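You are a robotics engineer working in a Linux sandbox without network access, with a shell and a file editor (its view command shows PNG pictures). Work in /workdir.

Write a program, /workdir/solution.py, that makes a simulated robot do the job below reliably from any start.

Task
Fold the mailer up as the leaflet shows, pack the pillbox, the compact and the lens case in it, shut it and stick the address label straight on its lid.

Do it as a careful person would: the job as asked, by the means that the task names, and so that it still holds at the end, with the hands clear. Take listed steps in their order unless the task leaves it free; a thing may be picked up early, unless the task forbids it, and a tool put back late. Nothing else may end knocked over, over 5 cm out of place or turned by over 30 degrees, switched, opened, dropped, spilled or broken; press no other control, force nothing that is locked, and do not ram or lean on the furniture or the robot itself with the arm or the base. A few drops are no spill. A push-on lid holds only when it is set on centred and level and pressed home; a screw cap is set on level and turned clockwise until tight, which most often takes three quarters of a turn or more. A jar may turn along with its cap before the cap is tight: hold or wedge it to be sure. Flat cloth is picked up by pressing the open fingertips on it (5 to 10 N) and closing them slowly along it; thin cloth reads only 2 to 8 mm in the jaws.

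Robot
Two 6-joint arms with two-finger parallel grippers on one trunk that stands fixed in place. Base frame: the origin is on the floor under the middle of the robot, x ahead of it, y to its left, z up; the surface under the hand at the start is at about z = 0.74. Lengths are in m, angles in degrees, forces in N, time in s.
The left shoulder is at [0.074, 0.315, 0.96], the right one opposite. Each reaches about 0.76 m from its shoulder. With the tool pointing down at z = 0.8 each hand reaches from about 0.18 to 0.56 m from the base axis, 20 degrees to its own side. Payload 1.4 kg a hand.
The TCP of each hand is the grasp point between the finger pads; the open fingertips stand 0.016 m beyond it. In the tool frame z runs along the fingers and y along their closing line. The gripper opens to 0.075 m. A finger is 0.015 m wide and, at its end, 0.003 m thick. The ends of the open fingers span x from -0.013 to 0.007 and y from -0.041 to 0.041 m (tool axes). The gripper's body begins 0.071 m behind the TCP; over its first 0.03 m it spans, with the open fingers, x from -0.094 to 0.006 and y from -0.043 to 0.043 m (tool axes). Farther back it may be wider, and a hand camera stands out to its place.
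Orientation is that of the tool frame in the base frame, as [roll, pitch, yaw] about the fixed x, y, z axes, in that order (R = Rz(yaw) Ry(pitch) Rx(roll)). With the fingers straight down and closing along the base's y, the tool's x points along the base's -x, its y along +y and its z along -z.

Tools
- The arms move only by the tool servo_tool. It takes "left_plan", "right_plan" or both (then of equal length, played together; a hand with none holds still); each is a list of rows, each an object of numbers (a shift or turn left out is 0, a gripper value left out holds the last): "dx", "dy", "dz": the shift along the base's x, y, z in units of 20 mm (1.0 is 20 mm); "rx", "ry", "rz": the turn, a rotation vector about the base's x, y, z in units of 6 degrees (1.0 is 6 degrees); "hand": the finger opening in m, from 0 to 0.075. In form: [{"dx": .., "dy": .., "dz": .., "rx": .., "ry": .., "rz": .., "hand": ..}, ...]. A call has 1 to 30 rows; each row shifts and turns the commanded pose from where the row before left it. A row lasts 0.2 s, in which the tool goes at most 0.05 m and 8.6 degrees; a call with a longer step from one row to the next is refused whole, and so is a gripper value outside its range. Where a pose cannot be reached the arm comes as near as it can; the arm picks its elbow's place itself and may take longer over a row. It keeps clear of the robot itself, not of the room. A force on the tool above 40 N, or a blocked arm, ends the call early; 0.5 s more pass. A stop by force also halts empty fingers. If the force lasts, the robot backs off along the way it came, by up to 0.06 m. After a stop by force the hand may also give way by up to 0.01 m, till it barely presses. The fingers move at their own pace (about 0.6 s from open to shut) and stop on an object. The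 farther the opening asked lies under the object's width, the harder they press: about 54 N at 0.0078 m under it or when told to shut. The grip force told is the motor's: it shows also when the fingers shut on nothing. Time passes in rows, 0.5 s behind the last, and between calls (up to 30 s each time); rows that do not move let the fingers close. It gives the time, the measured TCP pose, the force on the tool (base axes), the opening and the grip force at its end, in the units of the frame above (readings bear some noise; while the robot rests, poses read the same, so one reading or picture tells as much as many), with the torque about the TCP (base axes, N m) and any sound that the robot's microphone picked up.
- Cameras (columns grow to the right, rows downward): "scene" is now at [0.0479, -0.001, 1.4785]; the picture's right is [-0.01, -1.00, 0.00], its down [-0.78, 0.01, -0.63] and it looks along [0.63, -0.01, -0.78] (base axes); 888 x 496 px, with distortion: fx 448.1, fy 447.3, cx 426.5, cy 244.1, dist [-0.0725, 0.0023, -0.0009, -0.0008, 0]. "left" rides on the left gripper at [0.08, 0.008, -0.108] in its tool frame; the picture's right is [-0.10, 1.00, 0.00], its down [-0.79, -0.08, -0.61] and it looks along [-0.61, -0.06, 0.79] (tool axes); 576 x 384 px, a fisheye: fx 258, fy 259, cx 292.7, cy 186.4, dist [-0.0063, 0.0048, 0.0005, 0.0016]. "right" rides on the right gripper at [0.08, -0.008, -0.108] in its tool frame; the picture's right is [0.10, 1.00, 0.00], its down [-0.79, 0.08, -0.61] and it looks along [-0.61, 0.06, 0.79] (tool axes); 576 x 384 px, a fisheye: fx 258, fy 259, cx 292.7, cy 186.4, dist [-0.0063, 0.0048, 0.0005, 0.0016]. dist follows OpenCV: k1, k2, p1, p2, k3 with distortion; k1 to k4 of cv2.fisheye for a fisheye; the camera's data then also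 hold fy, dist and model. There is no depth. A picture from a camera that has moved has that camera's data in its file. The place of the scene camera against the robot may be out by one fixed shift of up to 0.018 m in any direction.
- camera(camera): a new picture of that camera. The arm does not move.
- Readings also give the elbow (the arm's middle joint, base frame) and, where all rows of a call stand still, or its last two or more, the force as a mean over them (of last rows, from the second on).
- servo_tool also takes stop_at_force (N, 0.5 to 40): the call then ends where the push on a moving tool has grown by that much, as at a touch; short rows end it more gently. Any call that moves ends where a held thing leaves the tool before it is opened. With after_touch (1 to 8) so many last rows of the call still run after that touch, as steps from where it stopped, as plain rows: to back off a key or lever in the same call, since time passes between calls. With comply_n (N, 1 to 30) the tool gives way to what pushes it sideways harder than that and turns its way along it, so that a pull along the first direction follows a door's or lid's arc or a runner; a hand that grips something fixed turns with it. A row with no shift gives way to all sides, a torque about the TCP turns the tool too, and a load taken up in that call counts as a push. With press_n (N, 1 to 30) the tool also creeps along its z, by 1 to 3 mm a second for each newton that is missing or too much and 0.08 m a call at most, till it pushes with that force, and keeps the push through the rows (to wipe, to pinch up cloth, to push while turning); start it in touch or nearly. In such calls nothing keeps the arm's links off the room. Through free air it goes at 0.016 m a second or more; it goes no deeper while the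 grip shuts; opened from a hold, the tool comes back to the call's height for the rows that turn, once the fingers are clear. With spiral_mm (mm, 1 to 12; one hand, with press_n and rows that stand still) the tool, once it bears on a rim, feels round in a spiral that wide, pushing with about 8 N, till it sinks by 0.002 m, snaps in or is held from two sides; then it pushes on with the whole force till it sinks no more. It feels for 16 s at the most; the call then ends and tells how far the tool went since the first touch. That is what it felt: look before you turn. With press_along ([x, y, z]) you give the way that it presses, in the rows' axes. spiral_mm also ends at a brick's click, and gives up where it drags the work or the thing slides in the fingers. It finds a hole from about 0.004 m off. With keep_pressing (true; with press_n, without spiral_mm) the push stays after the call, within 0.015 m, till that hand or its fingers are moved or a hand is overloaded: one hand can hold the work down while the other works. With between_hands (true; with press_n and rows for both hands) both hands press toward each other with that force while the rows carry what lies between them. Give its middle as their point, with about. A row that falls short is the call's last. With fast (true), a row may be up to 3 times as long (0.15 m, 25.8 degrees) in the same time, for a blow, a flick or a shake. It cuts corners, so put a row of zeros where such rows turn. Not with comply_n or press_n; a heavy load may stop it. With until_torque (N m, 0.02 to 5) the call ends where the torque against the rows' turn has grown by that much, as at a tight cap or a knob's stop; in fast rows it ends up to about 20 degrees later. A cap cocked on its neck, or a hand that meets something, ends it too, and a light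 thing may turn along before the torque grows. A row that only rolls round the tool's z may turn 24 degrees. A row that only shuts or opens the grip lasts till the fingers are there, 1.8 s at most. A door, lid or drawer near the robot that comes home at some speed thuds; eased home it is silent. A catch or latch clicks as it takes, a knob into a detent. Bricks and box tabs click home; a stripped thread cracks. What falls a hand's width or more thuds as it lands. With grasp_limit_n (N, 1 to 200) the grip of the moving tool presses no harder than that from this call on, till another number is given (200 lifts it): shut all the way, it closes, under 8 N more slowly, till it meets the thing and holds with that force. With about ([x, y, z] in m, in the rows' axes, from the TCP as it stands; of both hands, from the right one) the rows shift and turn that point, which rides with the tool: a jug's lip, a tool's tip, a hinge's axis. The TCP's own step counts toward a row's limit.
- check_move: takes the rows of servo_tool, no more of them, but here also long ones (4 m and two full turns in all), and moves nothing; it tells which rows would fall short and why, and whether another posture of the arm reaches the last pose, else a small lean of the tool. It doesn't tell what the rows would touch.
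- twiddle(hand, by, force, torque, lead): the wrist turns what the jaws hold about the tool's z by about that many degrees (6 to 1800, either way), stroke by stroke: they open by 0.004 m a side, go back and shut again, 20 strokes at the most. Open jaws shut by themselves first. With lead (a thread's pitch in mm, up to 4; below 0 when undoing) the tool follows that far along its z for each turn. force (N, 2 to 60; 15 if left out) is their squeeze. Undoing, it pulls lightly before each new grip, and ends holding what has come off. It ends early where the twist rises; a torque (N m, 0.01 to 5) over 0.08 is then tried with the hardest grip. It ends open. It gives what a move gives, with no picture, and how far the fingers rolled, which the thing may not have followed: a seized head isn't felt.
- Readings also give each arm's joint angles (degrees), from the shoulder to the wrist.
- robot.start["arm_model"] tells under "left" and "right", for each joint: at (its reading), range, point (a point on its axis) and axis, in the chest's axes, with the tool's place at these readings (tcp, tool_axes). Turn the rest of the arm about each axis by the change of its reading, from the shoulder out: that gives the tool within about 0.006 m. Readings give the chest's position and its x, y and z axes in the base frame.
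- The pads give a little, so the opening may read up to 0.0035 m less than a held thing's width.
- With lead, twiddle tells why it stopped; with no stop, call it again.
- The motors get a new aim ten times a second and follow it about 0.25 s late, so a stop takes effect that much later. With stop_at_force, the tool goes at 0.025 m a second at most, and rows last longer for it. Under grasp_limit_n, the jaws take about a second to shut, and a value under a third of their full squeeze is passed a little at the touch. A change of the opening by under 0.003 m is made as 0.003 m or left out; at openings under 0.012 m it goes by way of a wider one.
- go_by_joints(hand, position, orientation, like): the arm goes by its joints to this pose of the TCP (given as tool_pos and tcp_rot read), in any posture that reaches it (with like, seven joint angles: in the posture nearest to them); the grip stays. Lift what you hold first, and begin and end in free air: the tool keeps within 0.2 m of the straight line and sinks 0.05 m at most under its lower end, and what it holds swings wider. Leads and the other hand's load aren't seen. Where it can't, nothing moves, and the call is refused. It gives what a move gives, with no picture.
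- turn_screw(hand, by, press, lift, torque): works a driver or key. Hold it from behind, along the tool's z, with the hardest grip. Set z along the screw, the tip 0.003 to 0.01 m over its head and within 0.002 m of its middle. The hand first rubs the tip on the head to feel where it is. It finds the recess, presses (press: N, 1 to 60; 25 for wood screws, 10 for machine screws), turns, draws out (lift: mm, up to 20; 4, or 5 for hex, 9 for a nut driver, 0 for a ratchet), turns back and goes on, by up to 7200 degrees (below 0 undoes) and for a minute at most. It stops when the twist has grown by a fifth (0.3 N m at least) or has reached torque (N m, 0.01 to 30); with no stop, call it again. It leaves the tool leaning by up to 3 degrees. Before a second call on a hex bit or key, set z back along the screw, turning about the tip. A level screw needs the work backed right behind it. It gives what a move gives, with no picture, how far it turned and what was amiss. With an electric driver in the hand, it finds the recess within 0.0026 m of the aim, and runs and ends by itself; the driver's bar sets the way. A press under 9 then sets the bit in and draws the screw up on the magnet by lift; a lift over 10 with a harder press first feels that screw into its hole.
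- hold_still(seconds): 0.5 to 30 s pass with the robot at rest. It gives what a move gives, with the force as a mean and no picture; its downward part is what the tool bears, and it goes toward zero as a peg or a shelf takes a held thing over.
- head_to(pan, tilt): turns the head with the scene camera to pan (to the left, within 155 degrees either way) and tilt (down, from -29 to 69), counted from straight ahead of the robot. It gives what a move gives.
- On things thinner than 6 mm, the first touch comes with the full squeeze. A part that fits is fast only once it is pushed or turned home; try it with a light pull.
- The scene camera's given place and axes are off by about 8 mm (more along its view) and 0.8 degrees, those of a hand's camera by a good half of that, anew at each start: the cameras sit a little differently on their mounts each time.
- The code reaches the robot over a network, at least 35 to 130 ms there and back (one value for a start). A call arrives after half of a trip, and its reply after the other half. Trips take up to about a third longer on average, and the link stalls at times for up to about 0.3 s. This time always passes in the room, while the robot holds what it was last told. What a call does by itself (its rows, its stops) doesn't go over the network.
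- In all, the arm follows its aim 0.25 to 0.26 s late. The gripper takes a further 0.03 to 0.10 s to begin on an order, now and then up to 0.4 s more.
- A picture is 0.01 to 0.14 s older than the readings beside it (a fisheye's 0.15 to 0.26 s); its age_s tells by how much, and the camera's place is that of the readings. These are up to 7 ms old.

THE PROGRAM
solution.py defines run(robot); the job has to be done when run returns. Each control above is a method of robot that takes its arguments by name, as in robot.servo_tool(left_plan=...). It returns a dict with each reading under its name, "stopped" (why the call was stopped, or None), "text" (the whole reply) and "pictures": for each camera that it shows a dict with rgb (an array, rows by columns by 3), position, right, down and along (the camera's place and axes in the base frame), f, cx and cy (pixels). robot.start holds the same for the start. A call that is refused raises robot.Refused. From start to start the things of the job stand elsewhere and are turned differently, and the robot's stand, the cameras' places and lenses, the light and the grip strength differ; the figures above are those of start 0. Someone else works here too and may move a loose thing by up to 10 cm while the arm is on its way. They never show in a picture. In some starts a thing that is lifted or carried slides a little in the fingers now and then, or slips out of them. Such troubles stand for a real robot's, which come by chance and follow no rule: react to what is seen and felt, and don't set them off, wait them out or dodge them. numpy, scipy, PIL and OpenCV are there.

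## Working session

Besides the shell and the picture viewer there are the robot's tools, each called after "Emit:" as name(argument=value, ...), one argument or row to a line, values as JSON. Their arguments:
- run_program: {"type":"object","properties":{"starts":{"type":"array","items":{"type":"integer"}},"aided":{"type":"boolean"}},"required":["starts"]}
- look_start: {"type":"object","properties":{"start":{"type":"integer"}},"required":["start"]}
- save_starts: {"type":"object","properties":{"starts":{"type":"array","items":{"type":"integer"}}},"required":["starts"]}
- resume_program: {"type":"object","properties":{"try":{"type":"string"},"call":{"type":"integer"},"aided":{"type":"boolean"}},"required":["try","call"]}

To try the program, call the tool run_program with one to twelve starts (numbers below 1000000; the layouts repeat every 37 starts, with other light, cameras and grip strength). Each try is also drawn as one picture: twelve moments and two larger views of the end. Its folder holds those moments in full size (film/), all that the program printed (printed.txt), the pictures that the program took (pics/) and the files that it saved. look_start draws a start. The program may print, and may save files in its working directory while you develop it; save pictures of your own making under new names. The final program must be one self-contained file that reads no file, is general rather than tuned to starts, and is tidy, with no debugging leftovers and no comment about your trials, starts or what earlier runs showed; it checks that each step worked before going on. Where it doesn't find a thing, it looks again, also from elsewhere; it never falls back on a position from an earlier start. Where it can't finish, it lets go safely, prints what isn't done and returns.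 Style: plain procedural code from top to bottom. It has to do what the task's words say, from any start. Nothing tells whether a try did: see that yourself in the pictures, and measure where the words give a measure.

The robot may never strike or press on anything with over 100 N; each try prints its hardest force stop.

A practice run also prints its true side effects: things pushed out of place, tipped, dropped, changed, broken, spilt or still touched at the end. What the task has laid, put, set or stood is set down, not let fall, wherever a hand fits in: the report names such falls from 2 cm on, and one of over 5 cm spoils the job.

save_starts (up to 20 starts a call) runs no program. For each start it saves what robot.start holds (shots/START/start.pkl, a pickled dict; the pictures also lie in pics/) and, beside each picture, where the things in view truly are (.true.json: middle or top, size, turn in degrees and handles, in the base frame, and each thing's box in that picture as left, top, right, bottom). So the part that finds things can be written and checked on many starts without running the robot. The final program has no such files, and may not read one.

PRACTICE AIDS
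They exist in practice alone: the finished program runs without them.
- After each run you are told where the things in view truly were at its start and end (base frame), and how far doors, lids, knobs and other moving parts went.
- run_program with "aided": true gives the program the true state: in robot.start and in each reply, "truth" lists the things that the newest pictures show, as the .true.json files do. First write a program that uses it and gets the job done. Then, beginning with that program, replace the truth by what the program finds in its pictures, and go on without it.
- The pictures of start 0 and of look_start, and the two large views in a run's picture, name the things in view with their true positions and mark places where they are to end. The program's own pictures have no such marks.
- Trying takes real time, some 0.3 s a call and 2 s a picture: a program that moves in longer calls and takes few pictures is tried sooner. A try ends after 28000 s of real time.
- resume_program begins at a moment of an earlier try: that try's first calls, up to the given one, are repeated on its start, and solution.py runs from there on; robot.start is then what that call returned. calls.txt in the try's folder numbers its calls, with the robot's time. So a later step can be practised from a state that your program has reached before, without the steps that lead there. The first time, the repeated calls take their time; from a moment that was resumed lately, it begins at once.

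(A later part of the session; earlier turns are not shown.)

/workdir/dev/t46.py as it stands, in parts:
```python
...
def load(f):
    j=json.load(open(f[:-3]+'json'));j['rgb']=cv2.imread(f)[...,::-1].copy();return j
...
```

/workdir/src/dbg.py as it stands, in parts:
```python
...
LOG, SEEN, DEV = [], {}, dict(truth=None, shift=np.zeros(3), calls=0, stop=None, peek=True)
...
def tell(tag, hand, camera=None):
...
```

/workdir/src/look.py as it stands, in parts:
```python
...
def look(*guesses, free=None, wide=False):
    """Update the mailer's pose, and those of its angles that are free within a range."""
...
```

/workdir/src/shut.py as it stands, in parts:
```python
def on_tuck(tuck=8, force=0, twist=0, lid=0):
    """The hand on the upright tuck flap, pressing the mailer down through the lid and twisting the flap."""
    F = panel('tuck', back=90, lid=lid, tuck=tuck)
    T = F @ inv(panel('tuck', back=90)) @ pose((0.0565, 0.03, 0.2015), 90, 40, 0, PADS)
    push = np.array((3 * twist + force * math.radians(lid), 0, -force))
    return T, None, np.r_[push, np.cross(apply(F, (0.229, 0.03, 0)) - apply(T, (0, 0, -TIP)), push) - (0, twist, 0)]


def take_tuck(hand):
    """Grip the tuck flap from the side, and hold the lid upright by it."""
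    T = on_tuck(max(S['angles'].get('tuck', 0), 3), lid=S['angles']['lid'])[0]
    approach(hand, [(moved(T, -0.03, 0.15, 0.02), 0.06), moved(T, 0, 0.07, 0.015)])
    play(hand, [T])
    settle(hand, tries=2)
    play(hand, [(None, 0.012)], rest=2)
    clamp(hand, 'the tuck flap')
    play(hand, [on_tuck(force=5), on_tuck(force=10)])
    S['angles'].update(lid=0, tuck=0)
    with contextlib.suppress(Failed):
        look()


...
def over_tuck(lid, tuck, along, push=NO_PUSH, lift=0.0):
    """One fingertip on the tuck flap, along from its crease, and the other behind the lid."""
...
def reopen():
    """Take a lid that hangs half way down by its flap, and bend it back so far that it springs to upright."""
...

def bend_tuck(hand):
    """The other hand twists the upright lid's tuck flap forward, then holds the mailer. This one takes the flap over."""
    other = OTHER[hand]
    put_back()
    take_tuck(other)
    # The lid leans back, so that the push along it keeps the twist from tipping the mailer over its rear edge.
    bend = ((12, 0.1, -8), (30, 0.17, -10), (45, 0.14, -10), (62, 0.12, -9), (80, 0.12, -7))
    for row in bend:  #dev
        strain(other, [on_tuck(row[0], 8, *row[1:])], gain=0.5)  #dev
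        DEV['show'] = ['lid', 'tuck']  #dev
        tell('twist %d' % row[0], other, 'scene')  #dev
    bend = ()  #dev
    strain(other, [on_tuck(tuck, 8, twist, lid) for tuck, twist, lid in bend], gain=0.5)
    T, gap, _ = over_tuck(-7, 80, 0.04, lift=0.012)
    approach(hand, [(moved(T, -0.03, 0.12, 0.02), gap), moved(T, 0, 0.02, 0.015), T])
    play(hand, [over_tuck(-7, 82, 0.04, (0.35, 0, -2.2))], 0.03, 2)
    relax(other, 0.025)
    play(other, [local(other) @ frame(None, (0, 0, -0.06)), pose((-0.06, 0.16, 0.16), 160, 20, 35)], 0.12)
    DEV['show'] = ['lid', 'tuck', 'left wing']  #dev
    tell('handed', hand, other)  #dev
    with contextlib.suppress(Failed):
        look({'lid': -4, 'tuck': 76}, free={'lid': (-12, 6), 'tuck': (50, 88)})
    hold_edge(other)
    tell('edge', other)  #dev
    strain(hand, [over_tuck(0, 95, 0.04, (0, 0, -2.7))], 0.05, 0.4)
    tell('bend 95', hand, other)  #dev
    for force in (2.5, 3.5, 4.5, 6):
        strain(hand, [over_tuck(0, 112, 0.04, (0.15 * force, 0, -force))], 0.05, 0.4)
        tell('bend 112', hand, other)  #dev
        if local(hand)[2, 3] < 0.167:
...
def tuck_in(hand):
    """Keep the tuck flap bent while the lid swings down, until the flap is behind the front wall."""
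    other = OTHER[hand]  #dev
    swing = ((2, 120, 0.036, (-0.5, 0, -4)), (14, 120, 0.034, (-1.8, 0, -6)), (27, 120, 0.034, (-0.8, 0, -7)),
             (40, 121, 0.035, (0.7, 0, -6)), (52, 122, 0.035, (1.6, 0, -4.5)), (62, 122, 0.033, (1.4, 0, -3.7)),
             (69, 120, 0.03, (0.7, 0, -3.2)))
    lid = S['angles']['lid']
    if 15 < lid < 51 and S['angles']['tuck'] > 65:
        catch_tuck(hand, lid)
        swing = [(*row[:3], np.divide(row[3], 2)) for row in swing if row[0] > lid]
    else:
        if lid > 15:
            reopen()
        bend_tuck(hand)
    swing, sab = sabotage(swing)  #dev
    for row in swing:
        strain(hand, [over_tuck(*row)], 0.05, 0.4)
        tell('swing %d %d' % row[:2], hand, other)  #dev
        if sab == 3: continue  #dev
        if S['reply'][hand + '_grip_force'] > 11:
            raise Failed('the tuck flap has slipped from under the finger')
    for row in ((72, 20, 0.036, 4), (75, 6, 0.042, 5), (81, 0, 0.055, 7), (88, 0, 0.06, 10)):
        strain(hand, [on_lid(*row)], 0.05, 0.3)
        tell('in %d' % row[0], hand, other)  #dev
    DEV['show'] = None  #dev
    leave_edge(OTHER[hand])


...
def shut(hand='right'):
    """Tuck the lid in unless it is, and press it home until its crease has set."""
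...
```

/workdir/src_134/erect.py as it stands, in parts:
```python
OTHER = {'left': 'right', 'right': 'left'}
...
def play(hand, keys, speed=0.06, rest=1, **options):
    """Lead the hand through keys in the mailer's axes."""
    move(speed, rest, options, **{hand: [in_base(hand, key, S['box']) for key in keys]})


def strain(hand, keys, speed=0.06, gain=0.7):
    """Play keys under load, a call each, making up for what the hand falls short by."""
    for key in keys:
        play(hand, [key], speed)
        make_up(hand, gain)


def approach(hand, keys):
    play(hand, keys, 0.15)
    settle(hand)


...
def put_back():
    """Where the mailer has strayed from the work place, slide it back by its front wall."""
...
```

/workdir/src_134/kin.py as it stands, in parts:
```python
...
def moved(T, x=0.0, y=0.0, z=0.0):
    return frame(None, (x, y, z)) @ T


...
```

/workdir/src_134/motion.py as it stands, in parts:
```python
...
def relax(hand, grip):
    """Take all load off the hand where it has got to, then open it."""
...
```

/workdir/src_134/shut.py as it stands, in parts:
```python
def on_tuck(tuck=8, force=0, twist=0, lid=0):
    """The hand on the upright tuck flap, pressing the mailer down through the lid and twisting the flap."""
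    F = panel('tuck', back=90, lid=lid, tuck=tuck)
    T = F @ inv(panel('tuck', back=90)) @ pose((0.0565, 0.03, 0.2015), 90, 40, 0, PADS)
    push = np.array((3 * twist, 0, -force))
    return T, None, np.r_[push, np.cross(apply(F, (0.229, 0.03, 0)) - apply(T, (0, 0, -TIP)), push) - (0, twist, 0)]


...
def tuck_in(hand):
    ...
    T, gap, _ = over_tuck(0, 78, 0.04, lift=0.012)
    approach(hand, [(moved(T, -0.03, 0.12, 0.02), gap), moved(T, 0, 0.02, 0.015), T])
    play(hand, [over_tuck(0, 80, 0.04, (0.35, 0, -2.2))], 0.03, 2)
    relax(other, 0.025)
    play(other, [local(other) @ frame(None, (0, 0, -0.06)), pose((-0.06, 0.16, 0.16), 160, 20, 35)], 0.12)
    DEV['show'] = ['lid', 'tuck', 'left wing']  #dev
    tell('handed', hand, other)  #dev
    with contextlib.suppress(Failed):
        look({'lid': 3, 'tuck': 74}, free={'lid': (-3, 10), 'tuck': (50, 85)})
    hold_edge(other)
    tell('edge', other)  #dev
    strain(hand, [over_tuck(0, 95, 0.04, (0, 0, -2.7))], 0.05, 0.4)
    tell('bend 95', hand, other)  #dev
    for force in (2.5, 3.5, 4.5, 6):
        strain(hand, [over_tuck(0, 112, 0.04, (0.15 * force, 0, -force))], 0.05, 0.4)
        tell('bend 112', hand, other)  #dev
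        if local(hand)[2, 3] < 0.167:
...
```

```bash
cd /workdir && cut -c1-200 runs/137_start1225/log.txt
```

```text
661/0 resumed /workdir/runs/135_start1225/state_661.pkl
664/1236   pic 0 scene  | tuck=-12 lid=56 box 461 -51 10 tilt 0
664/1236 look 0 q 0.45 err [-0.   2.8] -0 lid=65(56) tuck=75(-12)
665/1239 ===== shutting the lid 03:57:27
678/1259   pic 1 left  | box 461 -47 10 tilt 0
678/1259 >> 1 round left at [-65.8  15.4 124.9] off [-1.4 -3.5  5.9] rot [-0.5 -0.3 -0.4] Fz 0.3 g 0.0751 0.0 [56.0, -12.2, 92.3]
680/1262 clamped the tuck flap 0.0023 53.4
681/1262 >> 2 has flap left at [-48.2  19.1 135. ] off [2.4 0.3 2.4] rot [-0.1 -0.1 -0.1] Fz 0.0 g 0.0023 53.4 [57.4, -12.3, 92.3]
691/1281 >> 3 bent back left at [ 97.9  18.3 182.9] off [-3.5 -0.5  5.5] rot [-0.   0.3 -0.2] Fz -2.1 g 0.002 53.6 [-19.5, 40.5, 92.3]
698/1294   pic 4 scene  | tuck=6
698/1294 look 4 q 0.47 0.46 err [-0.2  2.6] 1 lid=4() tuck=7(6)
698/1294 put back [38.6 18.8] 9.600000000000001
703/1307 clamped the front wall 0.0026 53.9
710/1318   pic 5 scene  | lid=4 box 419 -68 0 tilt 0
710/1318 look 5 q 0.44 err [0.7 3.3] 0
719/1334 clamped the tuck flap 0.002 54.3
721/1335   pic 6 scene  | lid=1
721/1335 look 6 q 0.44 err [-0.   3.3] 1
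723/1337 >> 7 twist 12 left at [ 71.4  28.7 199.1] off [ 1.8  0.2 -2.5] rot [ 0.6 -0.7 -0.3] Fz 3.8 g 0.002 53.5 [-6.8, 11.7]
725/1339   pic 8 scene  | box 417 -67 -1 tilt 2
725/1339 >> 8 twist 30 left at [ 51.6  30.4 196.3] off [-13.5   2.   -3. ] rot [ 0.8  2.3 -1.3] Fz 10.4 g 0.002 54.7 [1.9, 18.5]
727/1341   pic 9 scene  | box 417 -67 0 tilt 6
727/1341 >> 9 twist 45 left at [ 53.6  29.1 192.2] off [-4.5  0.6 -3.4] rot [ 0.3  0.7 -0.9] Fz 8.5 g 0.002 53.9 [1.9, 39.0]
729/1343   pic 10 scene  | box 442 -67 -1 tilt 54
729/1343 >> 10 twist 62 left at [ 26.5  31.4 146.1] off [-23.    2.9 -43.3] rot [ 1.3  8.4 -1.6] Fz 7.2 g 0.0023 54.1 [89.6, 10.2]
731/1345   pic 11 scene  | box 446 -65 0 tilt 55
731/1345 >> 11 twist 80 left at [ 28.3  30.9 141.8] off [-12.6   2.4 -38.7] rot [ 2.5  6.4 -0.7] Fz 5.8 g 0.0023 54.3 [88.0, 35.3]
741/1363   pic 12 left  | box 444 -63 -7 tilt 0
741/1363 >> 12 handed right at [ 61.6 -13.7 182.7] off [ 0.6  0.3 -3.9] rot [0.3 0.3 0. ] Fz 1.5 g 0.058 0.1 [45.4, 6.4, 92.2]
742/1363 look 13 q 0.15 err [-21.    7.5] 2 lid=0(45) tuck=76(6)
743/1363 look 14 q 0.15 err [-20.7   6. ] 0 lid=0(45) tuck=76(6)
750/1376   pic 15 left  | box 445 -68 -6 tilt 0
750/1376 >> 15 edge left at [ 1.5 86.8 63.1] off [-0.5 -0.1  1.8] rot [-0.4 -0.8 -0.4] Fz 17.0 g 0.0078 0.1 [45.4, 6.4, 92.2]
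752/1377 >> 16 bend 95 right at [ 43.9 -18.5 165.8] off [-0.7 -4.5 -7.8] rot [-1.   1.  -0.1] Fz 1.6 g 0.058 0.1 [45.4, 6.4, 92.2]
754/1379 >> 17 bend 112 right at [ 45.8 -16.4 154.1] off [ 1.8 -2.4 -7.9] rot [-0.7  0.  -0.1] Fz 3.4 g 0.0505 0.1 [45.4, 6.4, 92.2]
754/1379 sabotage 0
756/1380 >> 18 swing 2 120 right at [ 31.5 -16.8 150.9] off [-6.6 -2.7 -6.8] rot [-1.2  1.5 -0.1] Fz 0.6 g 0.0336 0.1 [45.4, 6.4, 92.2]
758/1381 >> 19 swing 14 120 right at [  3.  -19.8 136.5] off [-17.8  -5.7 -13.3] rot [-2.1  4.4 -0.4] Fz -0.6 g 0.0336 0.2 [55.0, 6.4, 92.8]
760/1382 >> 20 swing 27 120 right at [ -1.1 -19.3 128.2] off [-5.9 -5.3 -7.7] rot [-1.7  1.6 -0.3] Fz -1.0 g 0.0336 0.1 [59.8, 6.4, 92.9]
762/1384 >> 21 swing 40 121 right at [ -2.8 -16.7 120.7] off [ 4.5 -2.6  1.7] rot [-0.2 -1.  -0.5] Fz -0.6 g 0.0336 0.1 [64.3, 6.4, 93.8]
764/1386 >> 22 swing 52 122 right at [ -7.3 -12.2 115.9] off [ 9.9  1.9 11.5] rot [ 1.1 -2.  -0.2] Fz -0.4 g 0.0336 0.1 [68.8, 6.4, 95.6]
766/1387 >> 23 swing 62 122 right at [-20.6  -9.9 103.7] off [ 3.7  4.2 11.1] rot [ 1.1 -1.5  0.4] Fz -1.1 g 0.0336 0.1 [76.8, 6.4, 104.1]
768/1389 >> 24 swing 69 120 right at [-25.4  -9.2  89.1] off [4.6 4.9 4.6] rot [ 0.9 -1.1  0.7] Fz 7.5 g 0.0336 0.0 [84.8, 10.6, 101.3]
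770/1391 >> 25 in 72 right at [-42.4 -14.5  78.4] off [-7.7 -0.4 -6.7] rot [-0.2  1.8  0.2] Fz 1.2 g 0.0365 0.1 [85.5, 10.1, 92.4]
772/1393 >> 26 in 75 right at [-43.6 -15.8  78.6] off [-4.4 -1.7 -6.8] rot [-0.6  1.2 -0. ] Fz 1.9 g 0.0426 0.1 [83.3, 9.6, 92.4]
774/1394 >> 27 in 81 right at [-46.9 -16.8  73.4] off [ 0.4 -2.7 -6.3] rot [-1.1 -0.4 -0.2] Fz 1.9 g 0.0554 0.5 [85.9, 6.5, 92.4]
776/1395 >> 28 in 88 right at [-50.  -16.9  69. ] off [ 0.9 -2.9 -1.3] rot [-1.1  0.2 -0.2] Fz 14.4 g 0.0603 0.0 [88.0, 1.7, 92.4]
783/1418   pic 29 left  | box 391 32 -13 tilt 0
783/1418 >> 29 eased right at [-52.2  -9.9 153.6] off [-1.2  4.1  6.1] rot [ 0.7 -0.4  0.3] Fz -4.6 g 0.0603 0.0 [43.9, 1.2, 91.0]
785/1423 look 30 q 0.53 0.50 err [0.4 3. ] -1 lid=54() tuck=95(1)
785/1423 TROUBLE the lid does not stay shut
786/1423   pic 31 scene trouble |
799/1439   pic 32 scene end |
799/1439 END 04:02:29
```

```bash
cd /workdir && python3 - <<'E'
s=open('src/shut.py').read()
s=s.replace("""    push = np.array((3 * twist + force * math.radians(lid), 0, -force))
""","""    push = np.array((3 * twist, 0, -force))
""")
a=s.index("def bend_tuck(hand):"); b=s.index("    relax(other, 0.025)")
s=s[:a]+'''def bend_tuck(hand, press):
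    """The other hand twists the upright lid's tuck flap forward, then holds the mailer. This one takes the flap over."""
    other = OTHER[hand]
    put_back()
    take_tuck(other, press / 0.6)
    bend = ((16, 0.15), (30, 0.17), (45, 0.14), (62, 0.12), (78, 0.12))
    for row in bend:  #dev
        strain(other, [on_tuck(row[0], press, row[1])], gain=0.5)  #dev
        DEV['show'] = ['lid', 'tuck']  #dev
        tell('twist %d' % row[0], other, 'scene')  #dev
    bend = ()  #dev
    strain(other, [on_tuck(tuck, press, twist) for tuck, twist in bend], gain=0.5)
    T, gap, _ = over_tuck(0, 78, 0.04, lift=0.012)
    approach(hand, [(moved(T, -0.03, 0.12, 0.02), gap), moved(T, 0, 0.02, 0.015), T])
    play(hand, [over_tuck(0, 80, 0.04, (0.35, 0, -2.2))], 0.03, 2)
'''+s[b:]
s=s.replace("""        look({'lid': -4, 'tuck': 76}, free={'lid': (-12, 6), 'tuck': (50, 88)})""","""        look({'lid': 3, 'tuck': 74}, free={'lid': (-3, 10), 'tuck': (50, 85)})""")
s=s.replace("def take_tuck(hand):","def take_tuck(hand, press=10):").replace("play(hand, [on_tuck(force=5), on_tuck(force=10)])","play(hand, [on_tuck(force=press / 2), on_tuck(force=press)])")
s=s.replace("""    else:
        if lid > 15:
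            reopen()
        bend_tuck(hand)
""","""    elif lid > 15:
        reopen()
        bend_tuck(hand, 2)
    else:
        bend_tuck(hand, 6)
""")
open('src/shut.py','w').write(s)
E
python3 dev/build.py "DEV['stop']='sticking the label on'" "DEV['pick']=[(1234.6,('135_start1225',661)),(1228,('135_start2',658))]" "DEV['force']={'lid': (-15, 93), 'tuck': (-20, 100)}" "DEV['guess']={'lid':55,'tuck':42}" "DEV['tries']=1"; grep -n "^def look" -A45 src/look.py
```

```text
2465 lines
104:def look(*guesses, free=None, wide=False):
105-    """Update the mailer's pose, and those of its angles that are free within a range."""
106-    for wide in (wide, True):
107-        B, angles, fit = sight(guesses or [{}], free or {}, wide)
108-        if fit > 0.22:
109-            S.update(box=B, angles=angles)
110-            return
111-    raise Failed('the mailer is not to be seen')
112-
113-
114-def has_moved():
115-    """Whether the mailer is plainly seen to lie elsewhere than it did; the arms may hide much of it."""
116-    B, _, fit = sight([{}], {})
117-    off = inv(S['box']) @ B
118-    if fit > 0.32 and (np.linalg.norm(off[:2, 3]) > 0.006 or abs(yaw_of(off)) > 2.5):
119-        S['box'] = B
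120-        return True
121-    return False
122-
123-
124-def views_from_above(hand):
125-    """Pictures of its side of the table from the hand, each with the camera's pose and the middle of what it shows."""
126-    views = []
127-    for x, y in ((0.58, 0.35), (0.47, 0.42), (0.39, 0.25)):
128-        move(0.18, 2, **{hand: (mirror(hand, pose((x - 0.14, y, 1.03), 180, 18)), WIDE)})
129-        views.append((picture(hand), eye_of(hand), (x, y * SIDE[hand])))
130-    park(hand)
131-    return views
132-
133-
134-def sightings(hand, name, scene):
135-    """Where a thing seems to be and how sure that is: by the scene picture, then by the best of the hand's own."""
136-    def seek(pic, C, middle, reach, how=''):
137-        T, sure = locate(pic, C, name, middle, reach, how)
138-        if name in DEV.get('blind', ()) and how != ' from above': sure = 0  #dev
139-        spotted(name + how, T, sure)  #dev
140-        return T, sure * (np.abs(T[:2, 3] - middle).max() < reach - 0.01)
141-
142-    yield seek(scene, S['scene'], *(((0.46, 0.22), 0.4) if name in PACKING else ((0.46, 0.38 * SIDE[hand]), 0.3)))
143-    if name + ' in glare' in LOOKS:
144-        yield seek(scene, S['scene'], S['board'][:2, 3], 0.11, ' in glare')
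145-    yield max((seek(*view, 0.22, ' from above') for view in views_from_above(hand)), key=lambda seen: seen[1])
146-
147-
148-def spot(hand, *names):
149-    """Find things on the hand's side of the table."""
```

Emit:
resume_program(
  try="134_start1225",
  call=668,
  aided=true,
)

```text
start 1225: the program ran to its end; ended at 1438 s after 138 calls; force stops 0; side effects: none; picture: runs/138_start1225/film.png
truly, at the start (base frame, m): mailer middle [0.459, -0.221, 0.741], turned -63.0 degrees; pillbox middle [0.509, 0.158, 0.759], turned 139.0 degrees; mailer inside top [0.463, -0.219, 0.743], turned -63.0 degrees; compact middle [0.561, 0.219, 0.758], turned 139.0 degrees; lens case middle [0.614, 0.279, 0.758], turned 139.0 degrees; address label middle [0.47, -0.498, 0.815], turned -108.0 degrees; mailer left front ear middle [0.332, -0.163, 0.741], turned to -0.0 degrees (shut 90.0, open 0.0); mailer left outer wall middle [0.404, -0.114, 0.741], turned to -0.0 degrees (shut 90.0, open 0.0); mailer left wall top middle [0.388, -0.083, 0.741], turned to 0.0 degrees (shut 90.0, open 0.0); mailer left inner wall middle [0.372, -0.053, 0.741], turned to 0.0 degrees (shut 90.0, open 0.0); mailer front wall middle [0.382, -0.261, 0.741], turned to 0.0 degrees (shut 90.0, open 0.0); mailer left back ear middle [0.485, -0.083, 0.741], turned to 0.0 degrees (shut 90.0, open 0.0); mailer back wall middle [0.538, -0.18, 0.741], turned to -0.0 degrees (shut 90.0, open 0.0); mailer right front ear middle [0.433, -0.358, 0.741], turned to -0.0 degrees (shut 90.0, open 0.0); mailer right outer wall middle [0.515, -0.327, 0.741], turned to -0.0 degrees (shut 90.0, open 0.0); mailer left lid wing middle [0.568, -0.051, 0.741], turned to 0.0 degrees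 (shut 90.0, open 0.0)
truly, at the end (base frame, m): mailer middle [0.466, -0.07, 0.741], turned -90.0 degrees; pillbox middle [0.497, -0.085, 0.752], turned 89.0 degrees; mailer inside top [0.47, -0.07, 0.743], turned -90.0 degrees; compact middle [0.446, -0.044, 0.751], turned 147.0 degrees; lens case middle [0.435, -0.11, 0.751], turned 92.0 degrees; address label middle [0.47, -0.498, 0.815], turned -108.0 degrees; label feeder middle [0.506, -0.51, 0.777], turned -108.0 degrees; mailer right lid wing middle [0.462, -0.145, 0.817], turned to 94.5 degrees (shut 90.0, open 0.0); mailer right wall top middle [0.466, -0.155, 0.805], turned to 86.4 degrees (shut 90.0, open 0.0); mailer tuck flap middle [0.404, -0.07, 0.876], turned to 15.6 degrees (shut 90.0, open 0.0); mailer right outer wall middle [0.466, -0.159, 0.773], turned to 89.6 degrees (shut 90.0, open 0.0); mailer right inner wall middle [0.466, -0.152, 0.774], turned to 92.9 degrees (shut 90.0, open 0.0); mailer lid middle [0.476, -0.07, 0.836], turned to 54.4 degrees (shut 90.0, open 0.0); mailer front wall middle [0.409, -0.07, 0.773], turned to 89.7 degrees (shut 90.0, open 0.0)
truly, parts that move: mailer left front ear turns from 90 (shut) to 0 (open) degrees: -0 at the start, -0 to -0 on the way, -0 at the end; mailer left outer wall turns from 90 (shut) to 0 (open) degrees: -0 at the start, -0 to 90.4 on the way, 89.6 at the end; mailer left wall top turns from 90 (shut) to 0 (open) degrees: 0 at the start, 0 to 87.4 on the way, 87.2 at the end; mailer left inner wall turns from 90 (shut) to 0 (open) degrees: 0 at the start, 0 to 92.1 on the way, 92.1 at the end; mailer front wall turns from 90 (shut) to 0 (open) degrees: 0 at the start, 0 to 90.7 on the way, 89.7 at the end; mailer left back ear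 turns from 90 (shut) to 0 (open) degrees: 0 at the start, 0 to 0 on the way, 0 at the end; mailer back wall turns from 90 (shut) to 0 (open) degrees: -0 at the start, -0 to 91.2 on the way, 91 at the end; mailer right front ear turns from 90 (shut) to 0 (open) degrees: -0 at the start, -0 to -0 on the way, -0 at the end
Stopped at shutting the lid: the lid does not stay shut.
Not done: shutting the lid, sticking the label on.
```

```bash
cd /workdir && cut -c1-200 runs/138_start1225/log.txt | tail -n +10
```

```text
698/1295   pic 4 scene  | tuck=7
698/1295 look 4 q 0.42 0.46 err [-0.8  2.4] 0 lid=1() tuck=14(7)
698/1295 put back [38.  19.6] 9.000000000000002
705/1309 clamped the front wall 0.0026 54.4
712/1320   pic 5 scene  | lid=3 box 420 -66 0 tilt 0
712/1320 look 5 q 0.46 err [-0.2  2.5] -0
722/1337 clamped the tuck flap 0.002 53.7
724/1338   pic 6 scene  | box 424 -66 1 tilt 0
724/1338 look 6 q 0.44 err [-1.   2.5] -0
726/1340 >> 7 twist 16 left at [ 49.7  29.4 201. ] off [ 1.5  0.9 -0.6] rot [-0.1  0.1 -0.2] Fz 3.0 g 0.002 54.1 [1.4, 15.0]
728/1342 >> 8 twist 30 left at [ 38.9  28.6 199.3] off [-2.5  0.1  0.6] rot [ 0.2  0.6 -0.3] Fz 3.2 g 0.002 54.0 [3.7, 26.1]
730/1344   pic 9 scene  | box 429 -68 1 tilt 0
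730/1344 >> 9 twist 45 left at [ 32.9  28.  194. ] off [-2.2 -0.5  0.1] rot [-0.3  0.9  0.1] Fz 1.3 g 0.002 54.5 [5.0, 39.6]
732/1346   pic 10 scene  | box 438 -70 1 tilt 0
732/1346 >> 10 twist 62 left at [ 29.4  26.2 186.4] off [-0.4 -2.3 -0.3] rot [-0.5 -0.2 -0. ] Fz 6.6 g 0.002 53.6 [8.1, 54.7]
734/1348   pic 11 scene  | box 463 -70 0 tilt 0
734/1348 >> 11 twist 78 left at [ 24.8  26.2 172.4] off [-2.1 -2.3 -6.4] rot [-0.2  1.5 -0.6] Fz 5.8 g 0.002 54.1 [22.0, 55.3]
744/1366   pic 12 left  | box 465 -70 0 tilt 0
744/1366 >> 12 handed right at [ 44.7 -16.7 181.9] off [-2.  -2.7 -2.1] rot [-0.6  0.3 -0.2] Fz 3.5 g 0.0586 0.1 [30.0, 31.1, 92.3]
745/1366 look 13 q 0.38 err [0.3 2.8] 0 lid=6(30) tuck=74(31)
750/1373 >> 14 edge left at [ 0.5 88.9 54.1] off [-1.5  2.  -7.3] rot [ 0.4 -0.2 -0.4] Fz 15.3 g 0.0096 4.7 [30.0, 28.6, 92.3]
752/1375 >> 15 bend 95 right at [ 41.9 -15.4 166. ] off [-2.7 -1.3 -7.5] rot [-1.   0.9  0.1] Fz -1.6 g 0.0557 0.0 [24.7, 20.6, 92.3]
754/1376 >> 16 bend 112 right at [ 35.5 -15.7 163.9] off [-8.4 -1.7  1.9] rot [-0.1  1.8  0.2] Fz 4.3 g 0.0499 0.9 [27.3, 20.5, 92.3]
754/1376 sabotage 0
756/1378 >> 17 swing 2 120 right at [ 22.8 -15.7 159.8] off [-15.3  -1.7   2.1] rot [-0.   3.6 -0.8] Fz 6.0 g 0.0333 1.4 [32.0, 20.5, 92.2]
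758/1379 >> 18 swing 14 120 right at [  5.8 -18.5 132.9] off [-15.1  -4.5 -16.9] rot [-1.8  4.3 -0.5] Fz 1.0 g 0.0331 0.1 [47.0, 20.4, 92.2]
760/1380 >> 19 swing 27 120 right at [  5.2 -21.1 120.9] off [  0.4  -7.  -15.1] rot [-2.1  0.4 -0.5] Fz 0.6 g 0.0331 0.1 [52.8, 20.4, 92.2]
762/1382 >> 20 swing 40 121 right at [  3.4 -20.  118.5] off [10.7 -5.9 -0.5] rot [-0.6 -2.3 -0.5] Fz 0.2 g 0.0331 0.1 [55.7, 20.4, 92.2]
764/1384 >> 21 swing 52 122 right at [ -3.1 -18.6 114.6] off [14.1 -4.5 10.2] rot [-0.1 -3.1 -0.6] Fz -0.2 g 0.0331 0.0 [61.9, 20.4, 92.2]
766/1385 >> 22 swing 62 122 right at [-18.3 -13.9 101.9] off [6.  0.1 9.4] rot [ 0.5 -1.3 -0.1] Fz -0.7 g 0.0331 0.0 [74.0, 20.3, 92.2]
768/1387 >> 23 swing 69 120 right at [-34.7 -12.6  85.5] off [-4.7  1.5  1. ] rot [0.6 0.9 0.5] Fz 7.0 g 0.0331 0.0 [85.2, 20.3, 92.2]
770/1389 >> 24 in 72 right at [-33.4  -8.2  83.8] off [ 1.3  5.9 -1.3] rot [ 0.4 -0.8  0.6] Fz 1.7 g 0.036 0.0 [84.8, 20.3, 92.2]
772/1390 >> 25 in 75 right at [-43.4 -12.   78.7] off [-4.2  2.  -6.7] rot [-0.7  0.6  0.4] Fz 1.1 g 0.0418 0.0 [83.2, 20.3, 92.2]
774/1392 >> 26 in 81 right at [-46.  -13.2  71.5] off [ 1.3  0.8 -8.2] rot [-0.7 -0.8  0.3] Fz 2.2 g 0.0554 0.4 [86.0, 20.3, 92.2]
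776/1393 >> 27 in 88 right at [-47.5 -13.5  67.9] off [ 3.4  0.5 -2.4] rot [-0.6 -0.9  0.2] Fz 12.5 g 0.0594 0.0 [87.9, 9.4, 92.2]
783/1416 >> 28 eased right at [-51.9 -12.8 151.3] off [-0.9  1.3  3.7] rot [ 0.8 -0.4  0.1] Fz -5.6 g 0.0594 0.1 [54.4, 15.6, 92.2]
785/1421 look 29 q 0.48 0.46 err [0.5 2.4] -0 lid=82(54) tuck=82(16)
785/1421 TROUBLE the lid does not stay shut
786/1421   pic 30 scene trouble |
799/1438   pic 31 scene end |
799/1438 END 04:08:19
```

```bash
cd /workdir && sed -n 1,103p src/look.py; sed -n 1,27p src/erect.py; grep -n "def put_back" -A32 src/*.py | cut -d- -f3- ; grep -n "put_back\|def " src/label.py
```

```text
FLOOR = TABLE + CARD / 2
SURVEY = (((0.0, 0.03, 0.08), 150, 10, 0), ((-0.03, 0.02, 0.07), 80, 13, -21), ((0.02, 0.0, 0.07), 130, 35, 0),
          ((-0.06, -0.03, 0.07), 220, 5, 14), ((0.03, 0.07, 0.07), 180, 0, 25), ((-0.07, 0.03, 0.08), 130, -3, -9),
          ((0.0, 0.06, 0.09), 200, 30, 25))


def mirror(hand, T):
    """What is a pose for the left hand, as the same pose for this hand on its own side."""
    m = np.array([1, SIDE[hand], 1, 1])
    return T * m * m[:, None]


def find_blank():
    """A scene picture, and the flat blank's pose in that camera's axes."""
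    for tilt in (56, 50, 63):
        S['reply'] = S['robot'].head_to(pan=0, tilt=tilt)
        pic = picture('scene')
        C = cam_pose(pic)
        maps = edge_maps(pic, arms_in(pic, C))
        B = search_card(pic, C, maps, frame(None, (0.44, -0.04, FLOOR)), {}, 0.3, 88)
        X, count = fit_blank(pic, inv(C) @ fit_card(pic, C, maps, B, {}, {})[0], (8, 6, 4, 3, 3))
        note('blank', count, (C @ X)[:3, 3] * 1000, yaw_of(C @ X))  #dev
        if count > 300:
            return pic, X
    raise Failed('the flat mailer is not to be seen')


def survey(hand, B):
    """Pictures of the blank from this hand in several postures."""
    base = np.array([0.06, 0.3 * SIDE[hand], FLOOR])
    middle = base + unit(B[:3, 3] - base) * min(np.linalg.norm(B[:3, 3] - base), 0.49)
    above = moved(mirror(hand, pose((-0.04, 0.08, 0.15), 150)), *middle)
    move(0.2, **{hand: (above, WIDE)})
    views = []
    for key in SURVEY:
        T = moved(mirror(hand, pose(*key)), *middle)
        if reach_margin(hand, [blend(wanted(hand), T, s) for s in (0.25, 0.5, 0.75, 1)]) > 0.05:
            move(rest=2, **{hand: T})
            settle(hand, within=0.002, tries=1)
            views.append(dict(hand=hand, pic=picture(hand), q=motor_angles(hand), way=S[hand]['way'].copy()))
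    move(0.2, **{hand: above})
    park(hand)
    return views


def fit_views(views, B):
    """Find the blank in the hands' pictures and calibrate the arms on them."""
    tips = {}
    for hand in SIDE:
        found = [(v['pic'], t) for v in views if v['hand'] == hand for t in [find_tips(v['pic'])] if t is not None]
        if found:
            tips[hand] = found[0][0], np.median([t for _, t in found], 0)
    starts = [planar(x, y) for x in (0, -0.018, 0.018) for y in (0, -0.018, 0.018)]
    for _ in range(3):
        for v in views:
            H = S[v['hand']]
            X = inv(fk(v['hand'], v['q'] + H['offset'] - H['play'] * v['way']) @ H['eye']) @ B
            v['X'], v['count'] = max((fit_blank(v['pic'], X @ start) for start in starts), key=lambda fit: fit[1])
        good = [v for v in views if v['count'] > 110]
        B, misfit = calibrate(good, tips, B)
        starts = starts[:1]
        note('calibrated', [int(v['count']) for v in views], '%.2f' % misfit, B[:3, 3] * 1000, yaw_of(B))  #dev
    return B, misfit < 1.6 and all(sum(v['hand'] == hand for v in good) > 3 and hand in tips for hand in SIDE)


def get_bearings():
    """Find the blank, and on it learn where the hands and all cameras truly are."""
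    park('left', 'right')
    pic, X = find_blank()
    for _ in range(3):
        before = cam_pose(pic) @ X
        B = up(planar(*before[:2, 3], yaw_of(before)), FLOOR)
        views = survey('left', B) + survey('right', B)
        pic, X = find_blank()
        shift = inv(before) @ cam_pose(pic) @ X
        if np.linalg.norm(shift[:2, 3]) > 0.004 or abs(yaw_of(shift)) > 1:
            continue
        B, good = fit_views(views, B)
        if good:
            S.update(box=B, scene=B @ inv(X), angles={})
            calibrated()  #dev
            return
    raise Failed('the arms could not be calibrated on the blank')


def sight(guesses, free, wide=False):
    """From a new scene picture: the mailer's pose, its angles after the likeliest guess, and how well they fit."""
    pic, C = picture('scene'), S['scene']
    maps = edge_maps(pic, arms_in(pic, C))
    fits = []
    for guess in guesses:
        angles = {**S['angles'], **guess}
        near = fit_card(pic, C, maps, S['box'], angles, free)
        rough = search_card(pic, C, maps, S['box'], angles, *((0.3, 88) if wide else (0.12, 32)))
        far = fit_card(pic, C, maps, rough, angles, free)
        fits.append(far if far[2] > max(near[2] + 0.06, 0.32) else near)
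    best = max(fits, key=lambda fit: fit[2])
    looked(*best[:2], free, best[2], [fit[2] for fit in fits])  #dev
    return best




OTHER = {'left': 'right', 'right': 'left'}
WALL = 0.063
# A flap that is pried off the table: its crease (x across it, toward the floor), which way round the hand stands
# to it, and the hand's pitch.
FRONT = planar(-0.0565, 0.04), -1, 38
INNER = planar(0, 0.158, -90), 1, 27
ON_FLAT_TUCK = pose((0.243, 0.055, 0.002), 110, 40)
# The way from there round the raised floor, high enough for the hand's camera to pass over the feeder.
OFF_FLAT_TUCK = [pose((0.22, 0.12, 0.075), 110, 40), pose((0.2, 0.25, 0.09), 110, 36), pose((0.0, 0.32, 0.18), 140, 10)]


def in_base(hand, key, B):
    """A key is a pose or (pose, opening, push) in the axes B, as the left hand would play it."""
    T, grip, push = (key + (None,) * 2)[:3] if isinstance(key, tuple) else (key, None, None)
    if push is not None:
        s = SIDE[hand]
        push = ((wrench(push) * (1, s, 1, s, 1, s)).reshape(2, 3) @ B[:3, :3].T).ravel()
    return None if T is None else B @ mirror(hand, T), grip, push


def play(hand, keys, speed=0.06, rest=1, **options):
    """Lead the hand through keys in the mailer's axes."""
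    move(speed, rest, options, **{hand: [in_base(hand, key, S['box']) for key in keys]})


src/erect.py:302:def put_back():
    """Where the mailer has strayed from the work place, slide it back by its front wall."""
    if lies_at(*S['place'], 0.018):
        return
    note('put back', (S['box'][:2, 3] - S['place']) * 1000, yaw_of(S['box']))  #dev
    hand = 'left' if S['box'][1, 3] > 0 else 'right'
    T = lift_key(pose((-0.1, 0.04, 0), 90, FRONT[2], -90), 0, min(S['angles']['front'], 88))[0]
    approach(hand, [(moved(T, -0.02, 0, 0.09), 0.03), up(T, 0.035)])
    play(hand, [T])
    clamp(hand, 'the front wall')
    S['box'] = up(planar(*S['place']), FLOOR)
    play(hand, [T], 0.08)
    settle(hand, tries=2)
    stay(hand, 3, 0.03)
    play(hand, [up(T, 0.035), moved(T, -0.02, 0, 0.09)], 0.12)
    park(hand)
    look()


def fold_front(hand='right'):
    """Press the front wall over onto the floor, so that it springs back to upright."""
    def key(angle, force):
        a = math.radians(min(180 - angle, max(22, 165 - angle)))
        return (pose(apply(panel('front', front=angle), (-0.0985, 0.04, -0.002)), 90, 36, 0, (0.005, -0.015, 0)), 0.03,
                (force * math.sin(a), 0, -force * math.cos(a)))

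    hold(OTHER[hand], pose((0.028, 0.055, 0.002), 90, 32), 20)
    edge = -0.0565 - WALL * max(math.cos(math.radians(S['angles']['front'])), 0.05)
    T = pose((edge - 0.009, 0.04, 0.04), 90, 36, 0, (0.005, -0.015, 0))
    approach(hand, [(up(T, 0.07), 0.03), T])
    play(hand, [key(90, 1), key(110, 3), key(130, 5), key(142, 8)], 0.05)
    for row in ((150, 13), (158, 17), (164, 19)):
        play(hand, [key(*row)], 0.03, 6)
8:def pinch(heading, pitch, lean, x=0.0, z=0.0, gap=0.0):
15:def peel_keys(L, heading, pitch, lean):
22:def lay_key(B, held, slope, z=0.0, x=0.0, gap=0.0):
32:def best_pinch(L):
48:def shove(B):
60:def peel_label():
92:def lay_label(held):
113:def label_on_lid():
132:def press_label(L):
145:def stick_label():
```

```bash
cd /workdir && python3 - <<'E'
import pickle,cv2,numpy as np
ims=[]
for r in ('136_start1225','137_start1225','138_start1225'):
    L=pickle.load(open('runs/%s/log.pkl'%r,'rb'))
    for e in L:
        if e['tag']=='eased': ims.append(cv2.resize(cv2.imdecode(e['pic']['rgb'],1)[...,::-1],None,fx=0.75,fy=0.75))
print(len(ims))
cv2.imwrite('/tmp/a.png',np.vstack([np.hstack(ims[:3]),np.hstack(ims[3:6])]))
E
```

```text
7
```

View /tmp/a.png

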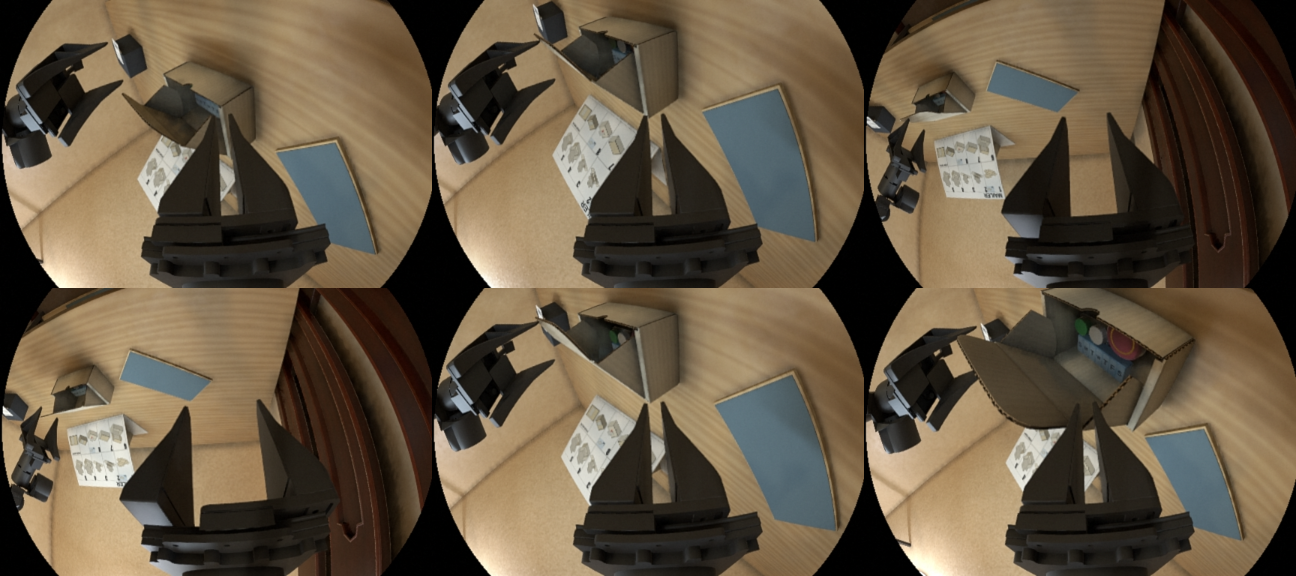

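```bash
cd /workdir && cat src/card.py; cat dev/build.py; grep -n "^def pose" -A14 src/*.py
```

```text
def make_creases(step=0.004):
    """Points along the creases: the panel that turns about them, their place and the way into that panel."""
    names, pts, ways = [], [], []
    for name, (parent, point, out, outline) in PANELS.items():
        ends = np.array([p for p in outline if abs(np.subtract(p, point) @ out) < 1e-6])
        if parent:
            n = int(np.linalg.norm(ends[-1] - ends[0]) / step)
            for t in (np.arange(n) + 0.5) / n:
                names.append(name), pts.append([*(ends[0] + t * (ends[-1] - ends[0])), 0]), ways.append([*out, 0])
    return np.array(names), np.array(pts), np.array(ways, float)


def make_chart():
    """The flat blank, a pixel to the millimetre, with the number of the panel in each pixel."""
    chart = np.full((512, 512), 255, np.uint8)
    for k, panel in enumerate(PANELS.values()):
        cv2.fillPoly(chart, [np.round(np.array(panel[3])[:, ::-1] * 1000 + (255, 150)).astype(np.int32)], k)
    return chart


NAMES = list(PANELS)
CREASE_PANEL, CREASE, CREASE_IN = make_creases()
EDGE = np.r_[RIM, CREASE]
EDGE_OUT = np.r_[RIM_OUT, -CREASE_IN]
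EDGE_PANEL = np.array([NAMES.index(n) for n in [*RIM_PANEL, *CREASE_PANEL]])
EDGE_PARENT = np.array([NAMES.index(n) for n in [*RIM_PANEL, *(PANELS[n][0] for n in CREASE_PANEL)]])
CHART = make_chart()
ARM_BLOCKS = ((1, (-0.05, -0.055, -0.03), (0.05, 0.055, 0.3)), (2, (-0.11, -0.05, -0.04), (-0.01, 0.05, 0.28)),
              (3, (-0.095, -0.04, -0.035), (0.035, 0.04, 0.108)), (6, (-0.096, -0.05, -0.17), (0.008, 0.05, -0.06)),
              (6, (0, -0.022, -0.128), (0.1, 0.022, -0.093)), (6, (-0.06, -0.055, -0.06), (0.008, 0.055, -0.02)),
              (6, (-0.03, -0.045, -0.02), (0.008, 0.045, TIP)))


def card_edges(angles, eye):
    """The folded card's edges that show from eye, in the mailer's axes: their places, their directions,
    how far each shows as a dark cut rather than as a step, and their panels."""
    F = np.array(list(panel_frames(angles).values()))
    R = F[EDGE_PANEL, :3, :3]
    P = np.einsum('nij,nj->ni', R, EDGE) + F[EDGE_PANEL, :3, 3]
    out, face, other = np.einsum('nij,nj->ni', R, EDGE_OUT), R[:, :, 2], F[EDGE_PARENT, :3, 2]
    view = eye - P
    view /= np.linalg.norm(view, axis=1, keepdims=True)
    crease = EDGE_PANEL != EDGE_PARENT
    cut = np.clip((out * view).sum(1) / 0.4, 0, 1) * ~crease * (P[:, 2] > 0.004)
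    middle = (face + other) / 2
    P = P + middle * (np.sign((middle * view).sum(1)) * (1 - cut) * CARD / 2)[:, None]
    seen = ~crease | ((face * other).sum(1) < 0.85)
    for k, T in enumerate(F):
        a, b = (P + view * 0.004 - T[:3, 3]) @ T[:3, :3], (eye - T[:3, 3]) @ T[:3, :3]
        hit = a[:, :2] + (b[:2] - a[:, :2]) * (a[:, 2] / (a[:, 2] - b[2] + 1e-9))[:, None]
        i, j = np.clip(hit * 1000 + (150.5, 255.5), 0, 511).astype(int).T
        seen &= (a[:, 2] * b[2] > 0) | (CHART[i, j] != k) | (EDGE_PANEL == k) | (EDGE_PARENT == k)
    return P[seen], np.cross(out, face)[seen], cut[seen], EDGE_PANEL[seen]


def arms_in(pic, C):
    """Mask of the pixels that the arms may cover."""
    mask = np.zeros(pic['rgb'].shape[:2], np.uint8)
    for hand in SIDE:
        L = links(hand, joints(hand))
        for k, low, high in ARM_BLOCKS:
            uv = project(pic, C, apply(L[k], list(itertools.product(*zip(low, high)))))
            cv2.fillConvexPoly(mask, cv2.convexHull(np.round(uv).astype(np.int32)), 1)
    return cv2.dilate(mask, np.ones((7, 7), np.uint8))


def edge_maps(pic, hidden):
    """For eight directions, how much each pixel looks like a step and like a dark line; 0 is no evidence."""
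    level = cv2.GaussianBlur(np.log(pic['rgb'].astype(np.float32) + 10), (0, 0), 0.8)
    gy, gx = np.gradient(level, axis=(0, 1))
    grey = level.mean(2)
    xx, yy, xy = (cv2.Sobel(grey, -1, i, j, ksize=3) / 4 for i, j in ((2, 0), (0, 2), (1, 1)))
    maps = np.zeros((2, 8) + grey.shape, np.float32)
    for k in range(8):
        c, s = math.cos(k * math.pi / 8), math.sin(k * math.pi / 8)
        across, along = c * gx + s * gy, c * gy - s * gx
        step = np.maximum(np.abs(across).max(2) - 0.7 * np.abs(along).max(2), 0)
        line = np.maximum(c * c * xx + 2 * c * s * xy + s * s * yy, 0)
        maps[:, k] = step / (step + 0.06) - 0.22, line / (line + 0.05) - 0.15
    return maps * (hidden == 0)


def evidence(pic, maps, X, edges, shifts=np.zeros((1, 3))):
    """How well each edge is borne out, with the mailer at X in the camera's axes and moved by each of the shifts."""
    P, along, cut, _ = edges
    at = lens(pic, apply(X, P))
    d = lens(pic, apply(X, P + along * 0.004)) - at
    length = np.linalg.norm(d, axis=1)
    # Edges that fall on each other in the picture share their evidence.
    pairs = cKDTree(at).query_pairs(3.0, output_type='ndarray').T
    near = np.exp(-((at[pairs[0]] - at[pairs[1]]) ** 2).sum(1) / 2.9)
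    crowd = length + sum(np.bincount(a, near * length[b], len(at)) for a, b in (pairs, pairs[::-1]))
    way = np.round(np.arctan2(d[:, 0], -d[:, 1]) * 8 / math.pi).astype(int) % 8
    height, width = maps.shape[2:]
    uv = np.clip(lens(pic, apply(X, P + shifts[:, None])), 0, (width - 1, height - 1)).astype(np.float32)
    uv[..., 1] += way * height
    step, line = (sample(m.reshape(-1, width), uv) for m in maps)
    return (cut * line + (1 - cut) * step) * length / np.maximum(crowd, 3.0)


def place_card(pic, C, maps, B, edges, reach, step, turns):
    """The best pose on a grid around B."""
    line = np.arange(-reach, reach + step / 2, step)
    shifts = np.array([(x, y, 0) for x in line for y in line])
    scores = np.array([evidence(pic, maps, inv(C) @ B @ planar(0, 0, a), edges, shifts).sum(1) for a in turns])
    i, j = np.unravel_index(scores.argmax(), scores.shape)
    return B @ planar(0, 0, turns[i]) @ frame(None, shifts[j])


def search_card(pic, C, maps, B, angles, reach, turn):
    """The mailer's rough pose, far and wide around B."""
    wide = np.array([[cv2.blur(cv2.dilate(m, np.ones((5, 5))), (3, 3)) for m in kind] for kind in maps])
    edges = [e[::4] for e in card_edges(angles, apply(inv(B), C[:3, 3]))]
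    return place_card(pic, C, wide, B, edges, reach, 0.008, np.arange(-turn, turn + 1, 4))


def fit_card(pic, C, maps, B, guess, free):
    """The mailer's pose near B and its free angles, each within its range. Also gives how well they fit (0 to 1)."""
    angles = dict(guess)

    def edges():
        return card_edges(angles, apply(inv(B), C[:3, 3]))

    def scan(name, values):
        scores = []
        for angles[name] in values:
            scores.append(evidence(pic, maps, inv(C) @ B, edges()).sum() - 0.02 * abs(angles[name] - guess.get(name, 0)))
        angles[name] = float(values[np.argmax(scores)])

    B = place_card(pic, C, maps, B, [e[::2] for e in edges()], 0.016, 0.002, np.arange(-7, 7.1, 1))
    for size in (1, 1, 0.5, 0.2) if len(free) > 1 else (1, 0.5, 0.2):
        for name in sorted(free, key=NAMES.index):
            low, high = free[name]
            near = np.clip(angles.get(name, 0) + size * np.arange(-5, 5.1), low, high)
            scan(name, np.arange(low, high + 1, 1.5) if size == 1 else near)
        B = place_card(pic, C, maps, B, edges(), 0.004 * size, 0.001 * size, np.arange(-3, 4) * 0.5 * size)
    found = evidence(pic, maps, inv(C) @ B, edges())[0]
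    return B, angles, found.sum() / (np.count_nonzero(found) + 40) / 0.33
import sys,re,py_compile
ORDER=['kin','cam','model','tips','motion','flat','card','things','look','erect','pack','shut','label','main']
text=''.join(open(f'/workdir/src/{f}.py').read() for f in ORDER)
if 'final' in sys.argv:
    text=open('/workdir/src/head.py').read()+''.join(l for l in text.splitlines(True) if not l.rstrip().endswith('#dev'))
    for a,b in (("    pic = S['robot'].camera(camera=camera)['pictures'][camera]\n    return pic\n","    return S['robot'].camera(camera=camera)['pictures'][camera]\n"),
                ("    best = max(fits, key=lambda fit: fit[2])\n    return best\n","    return max(fits, key=lambda fit: fit[2])\n"),
                ("except (Failed, S['robot'].Refused) as trouble:","except (Failed, S['robot'].Refused):")):
        assert text.count(a)==1,a
        text=text.replace(a,b)
else:
    text+=open('/workdir/src/dbg.py').read()
    for a in sys.argv[1:]:
        text+='\n'+a+'\n'
open('/workdir/solution.py','w').write(text)
py_compile.compile('/workdir/solution.py',doraise=True)
print(len(text.splitlines()),'lines')
src/kin.py:118:def pose(p, heading, pitch=0, roll=0, point=(0, 0, 0)):
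src/kin.py-119-    """A hand pose with its point at p. heading: where the camera's side faces; the wrist leans to that side by
src/kin.py-120-    pitch and to the tool's +y by roll (degrees)."""
src/kin.py-121-    R = rz(math.radians(heading)) @ rx(math.radians(180 + roll)) @ ry(-math.radians(pitch))
src/kin.py-122-    return frame(R, np.asarray(p, float) - R @ point)
src/kin.py-123-
src/kin.py-124-
src/kin.py-125-def planar(x, y, yaw=0):
src/kin.py-126-    return frame(rz(math.radians(yaw)), (x, y, 0))
src/kin.py-127-
src/kin.py-128-
src/kin.py-129-def yaw_of(T):
src/kin.py-130-    return math.degrees(math.atan2(T[1, 0], T[0, 0]))
src/kin.py-131-
src/kin.py-132-
```

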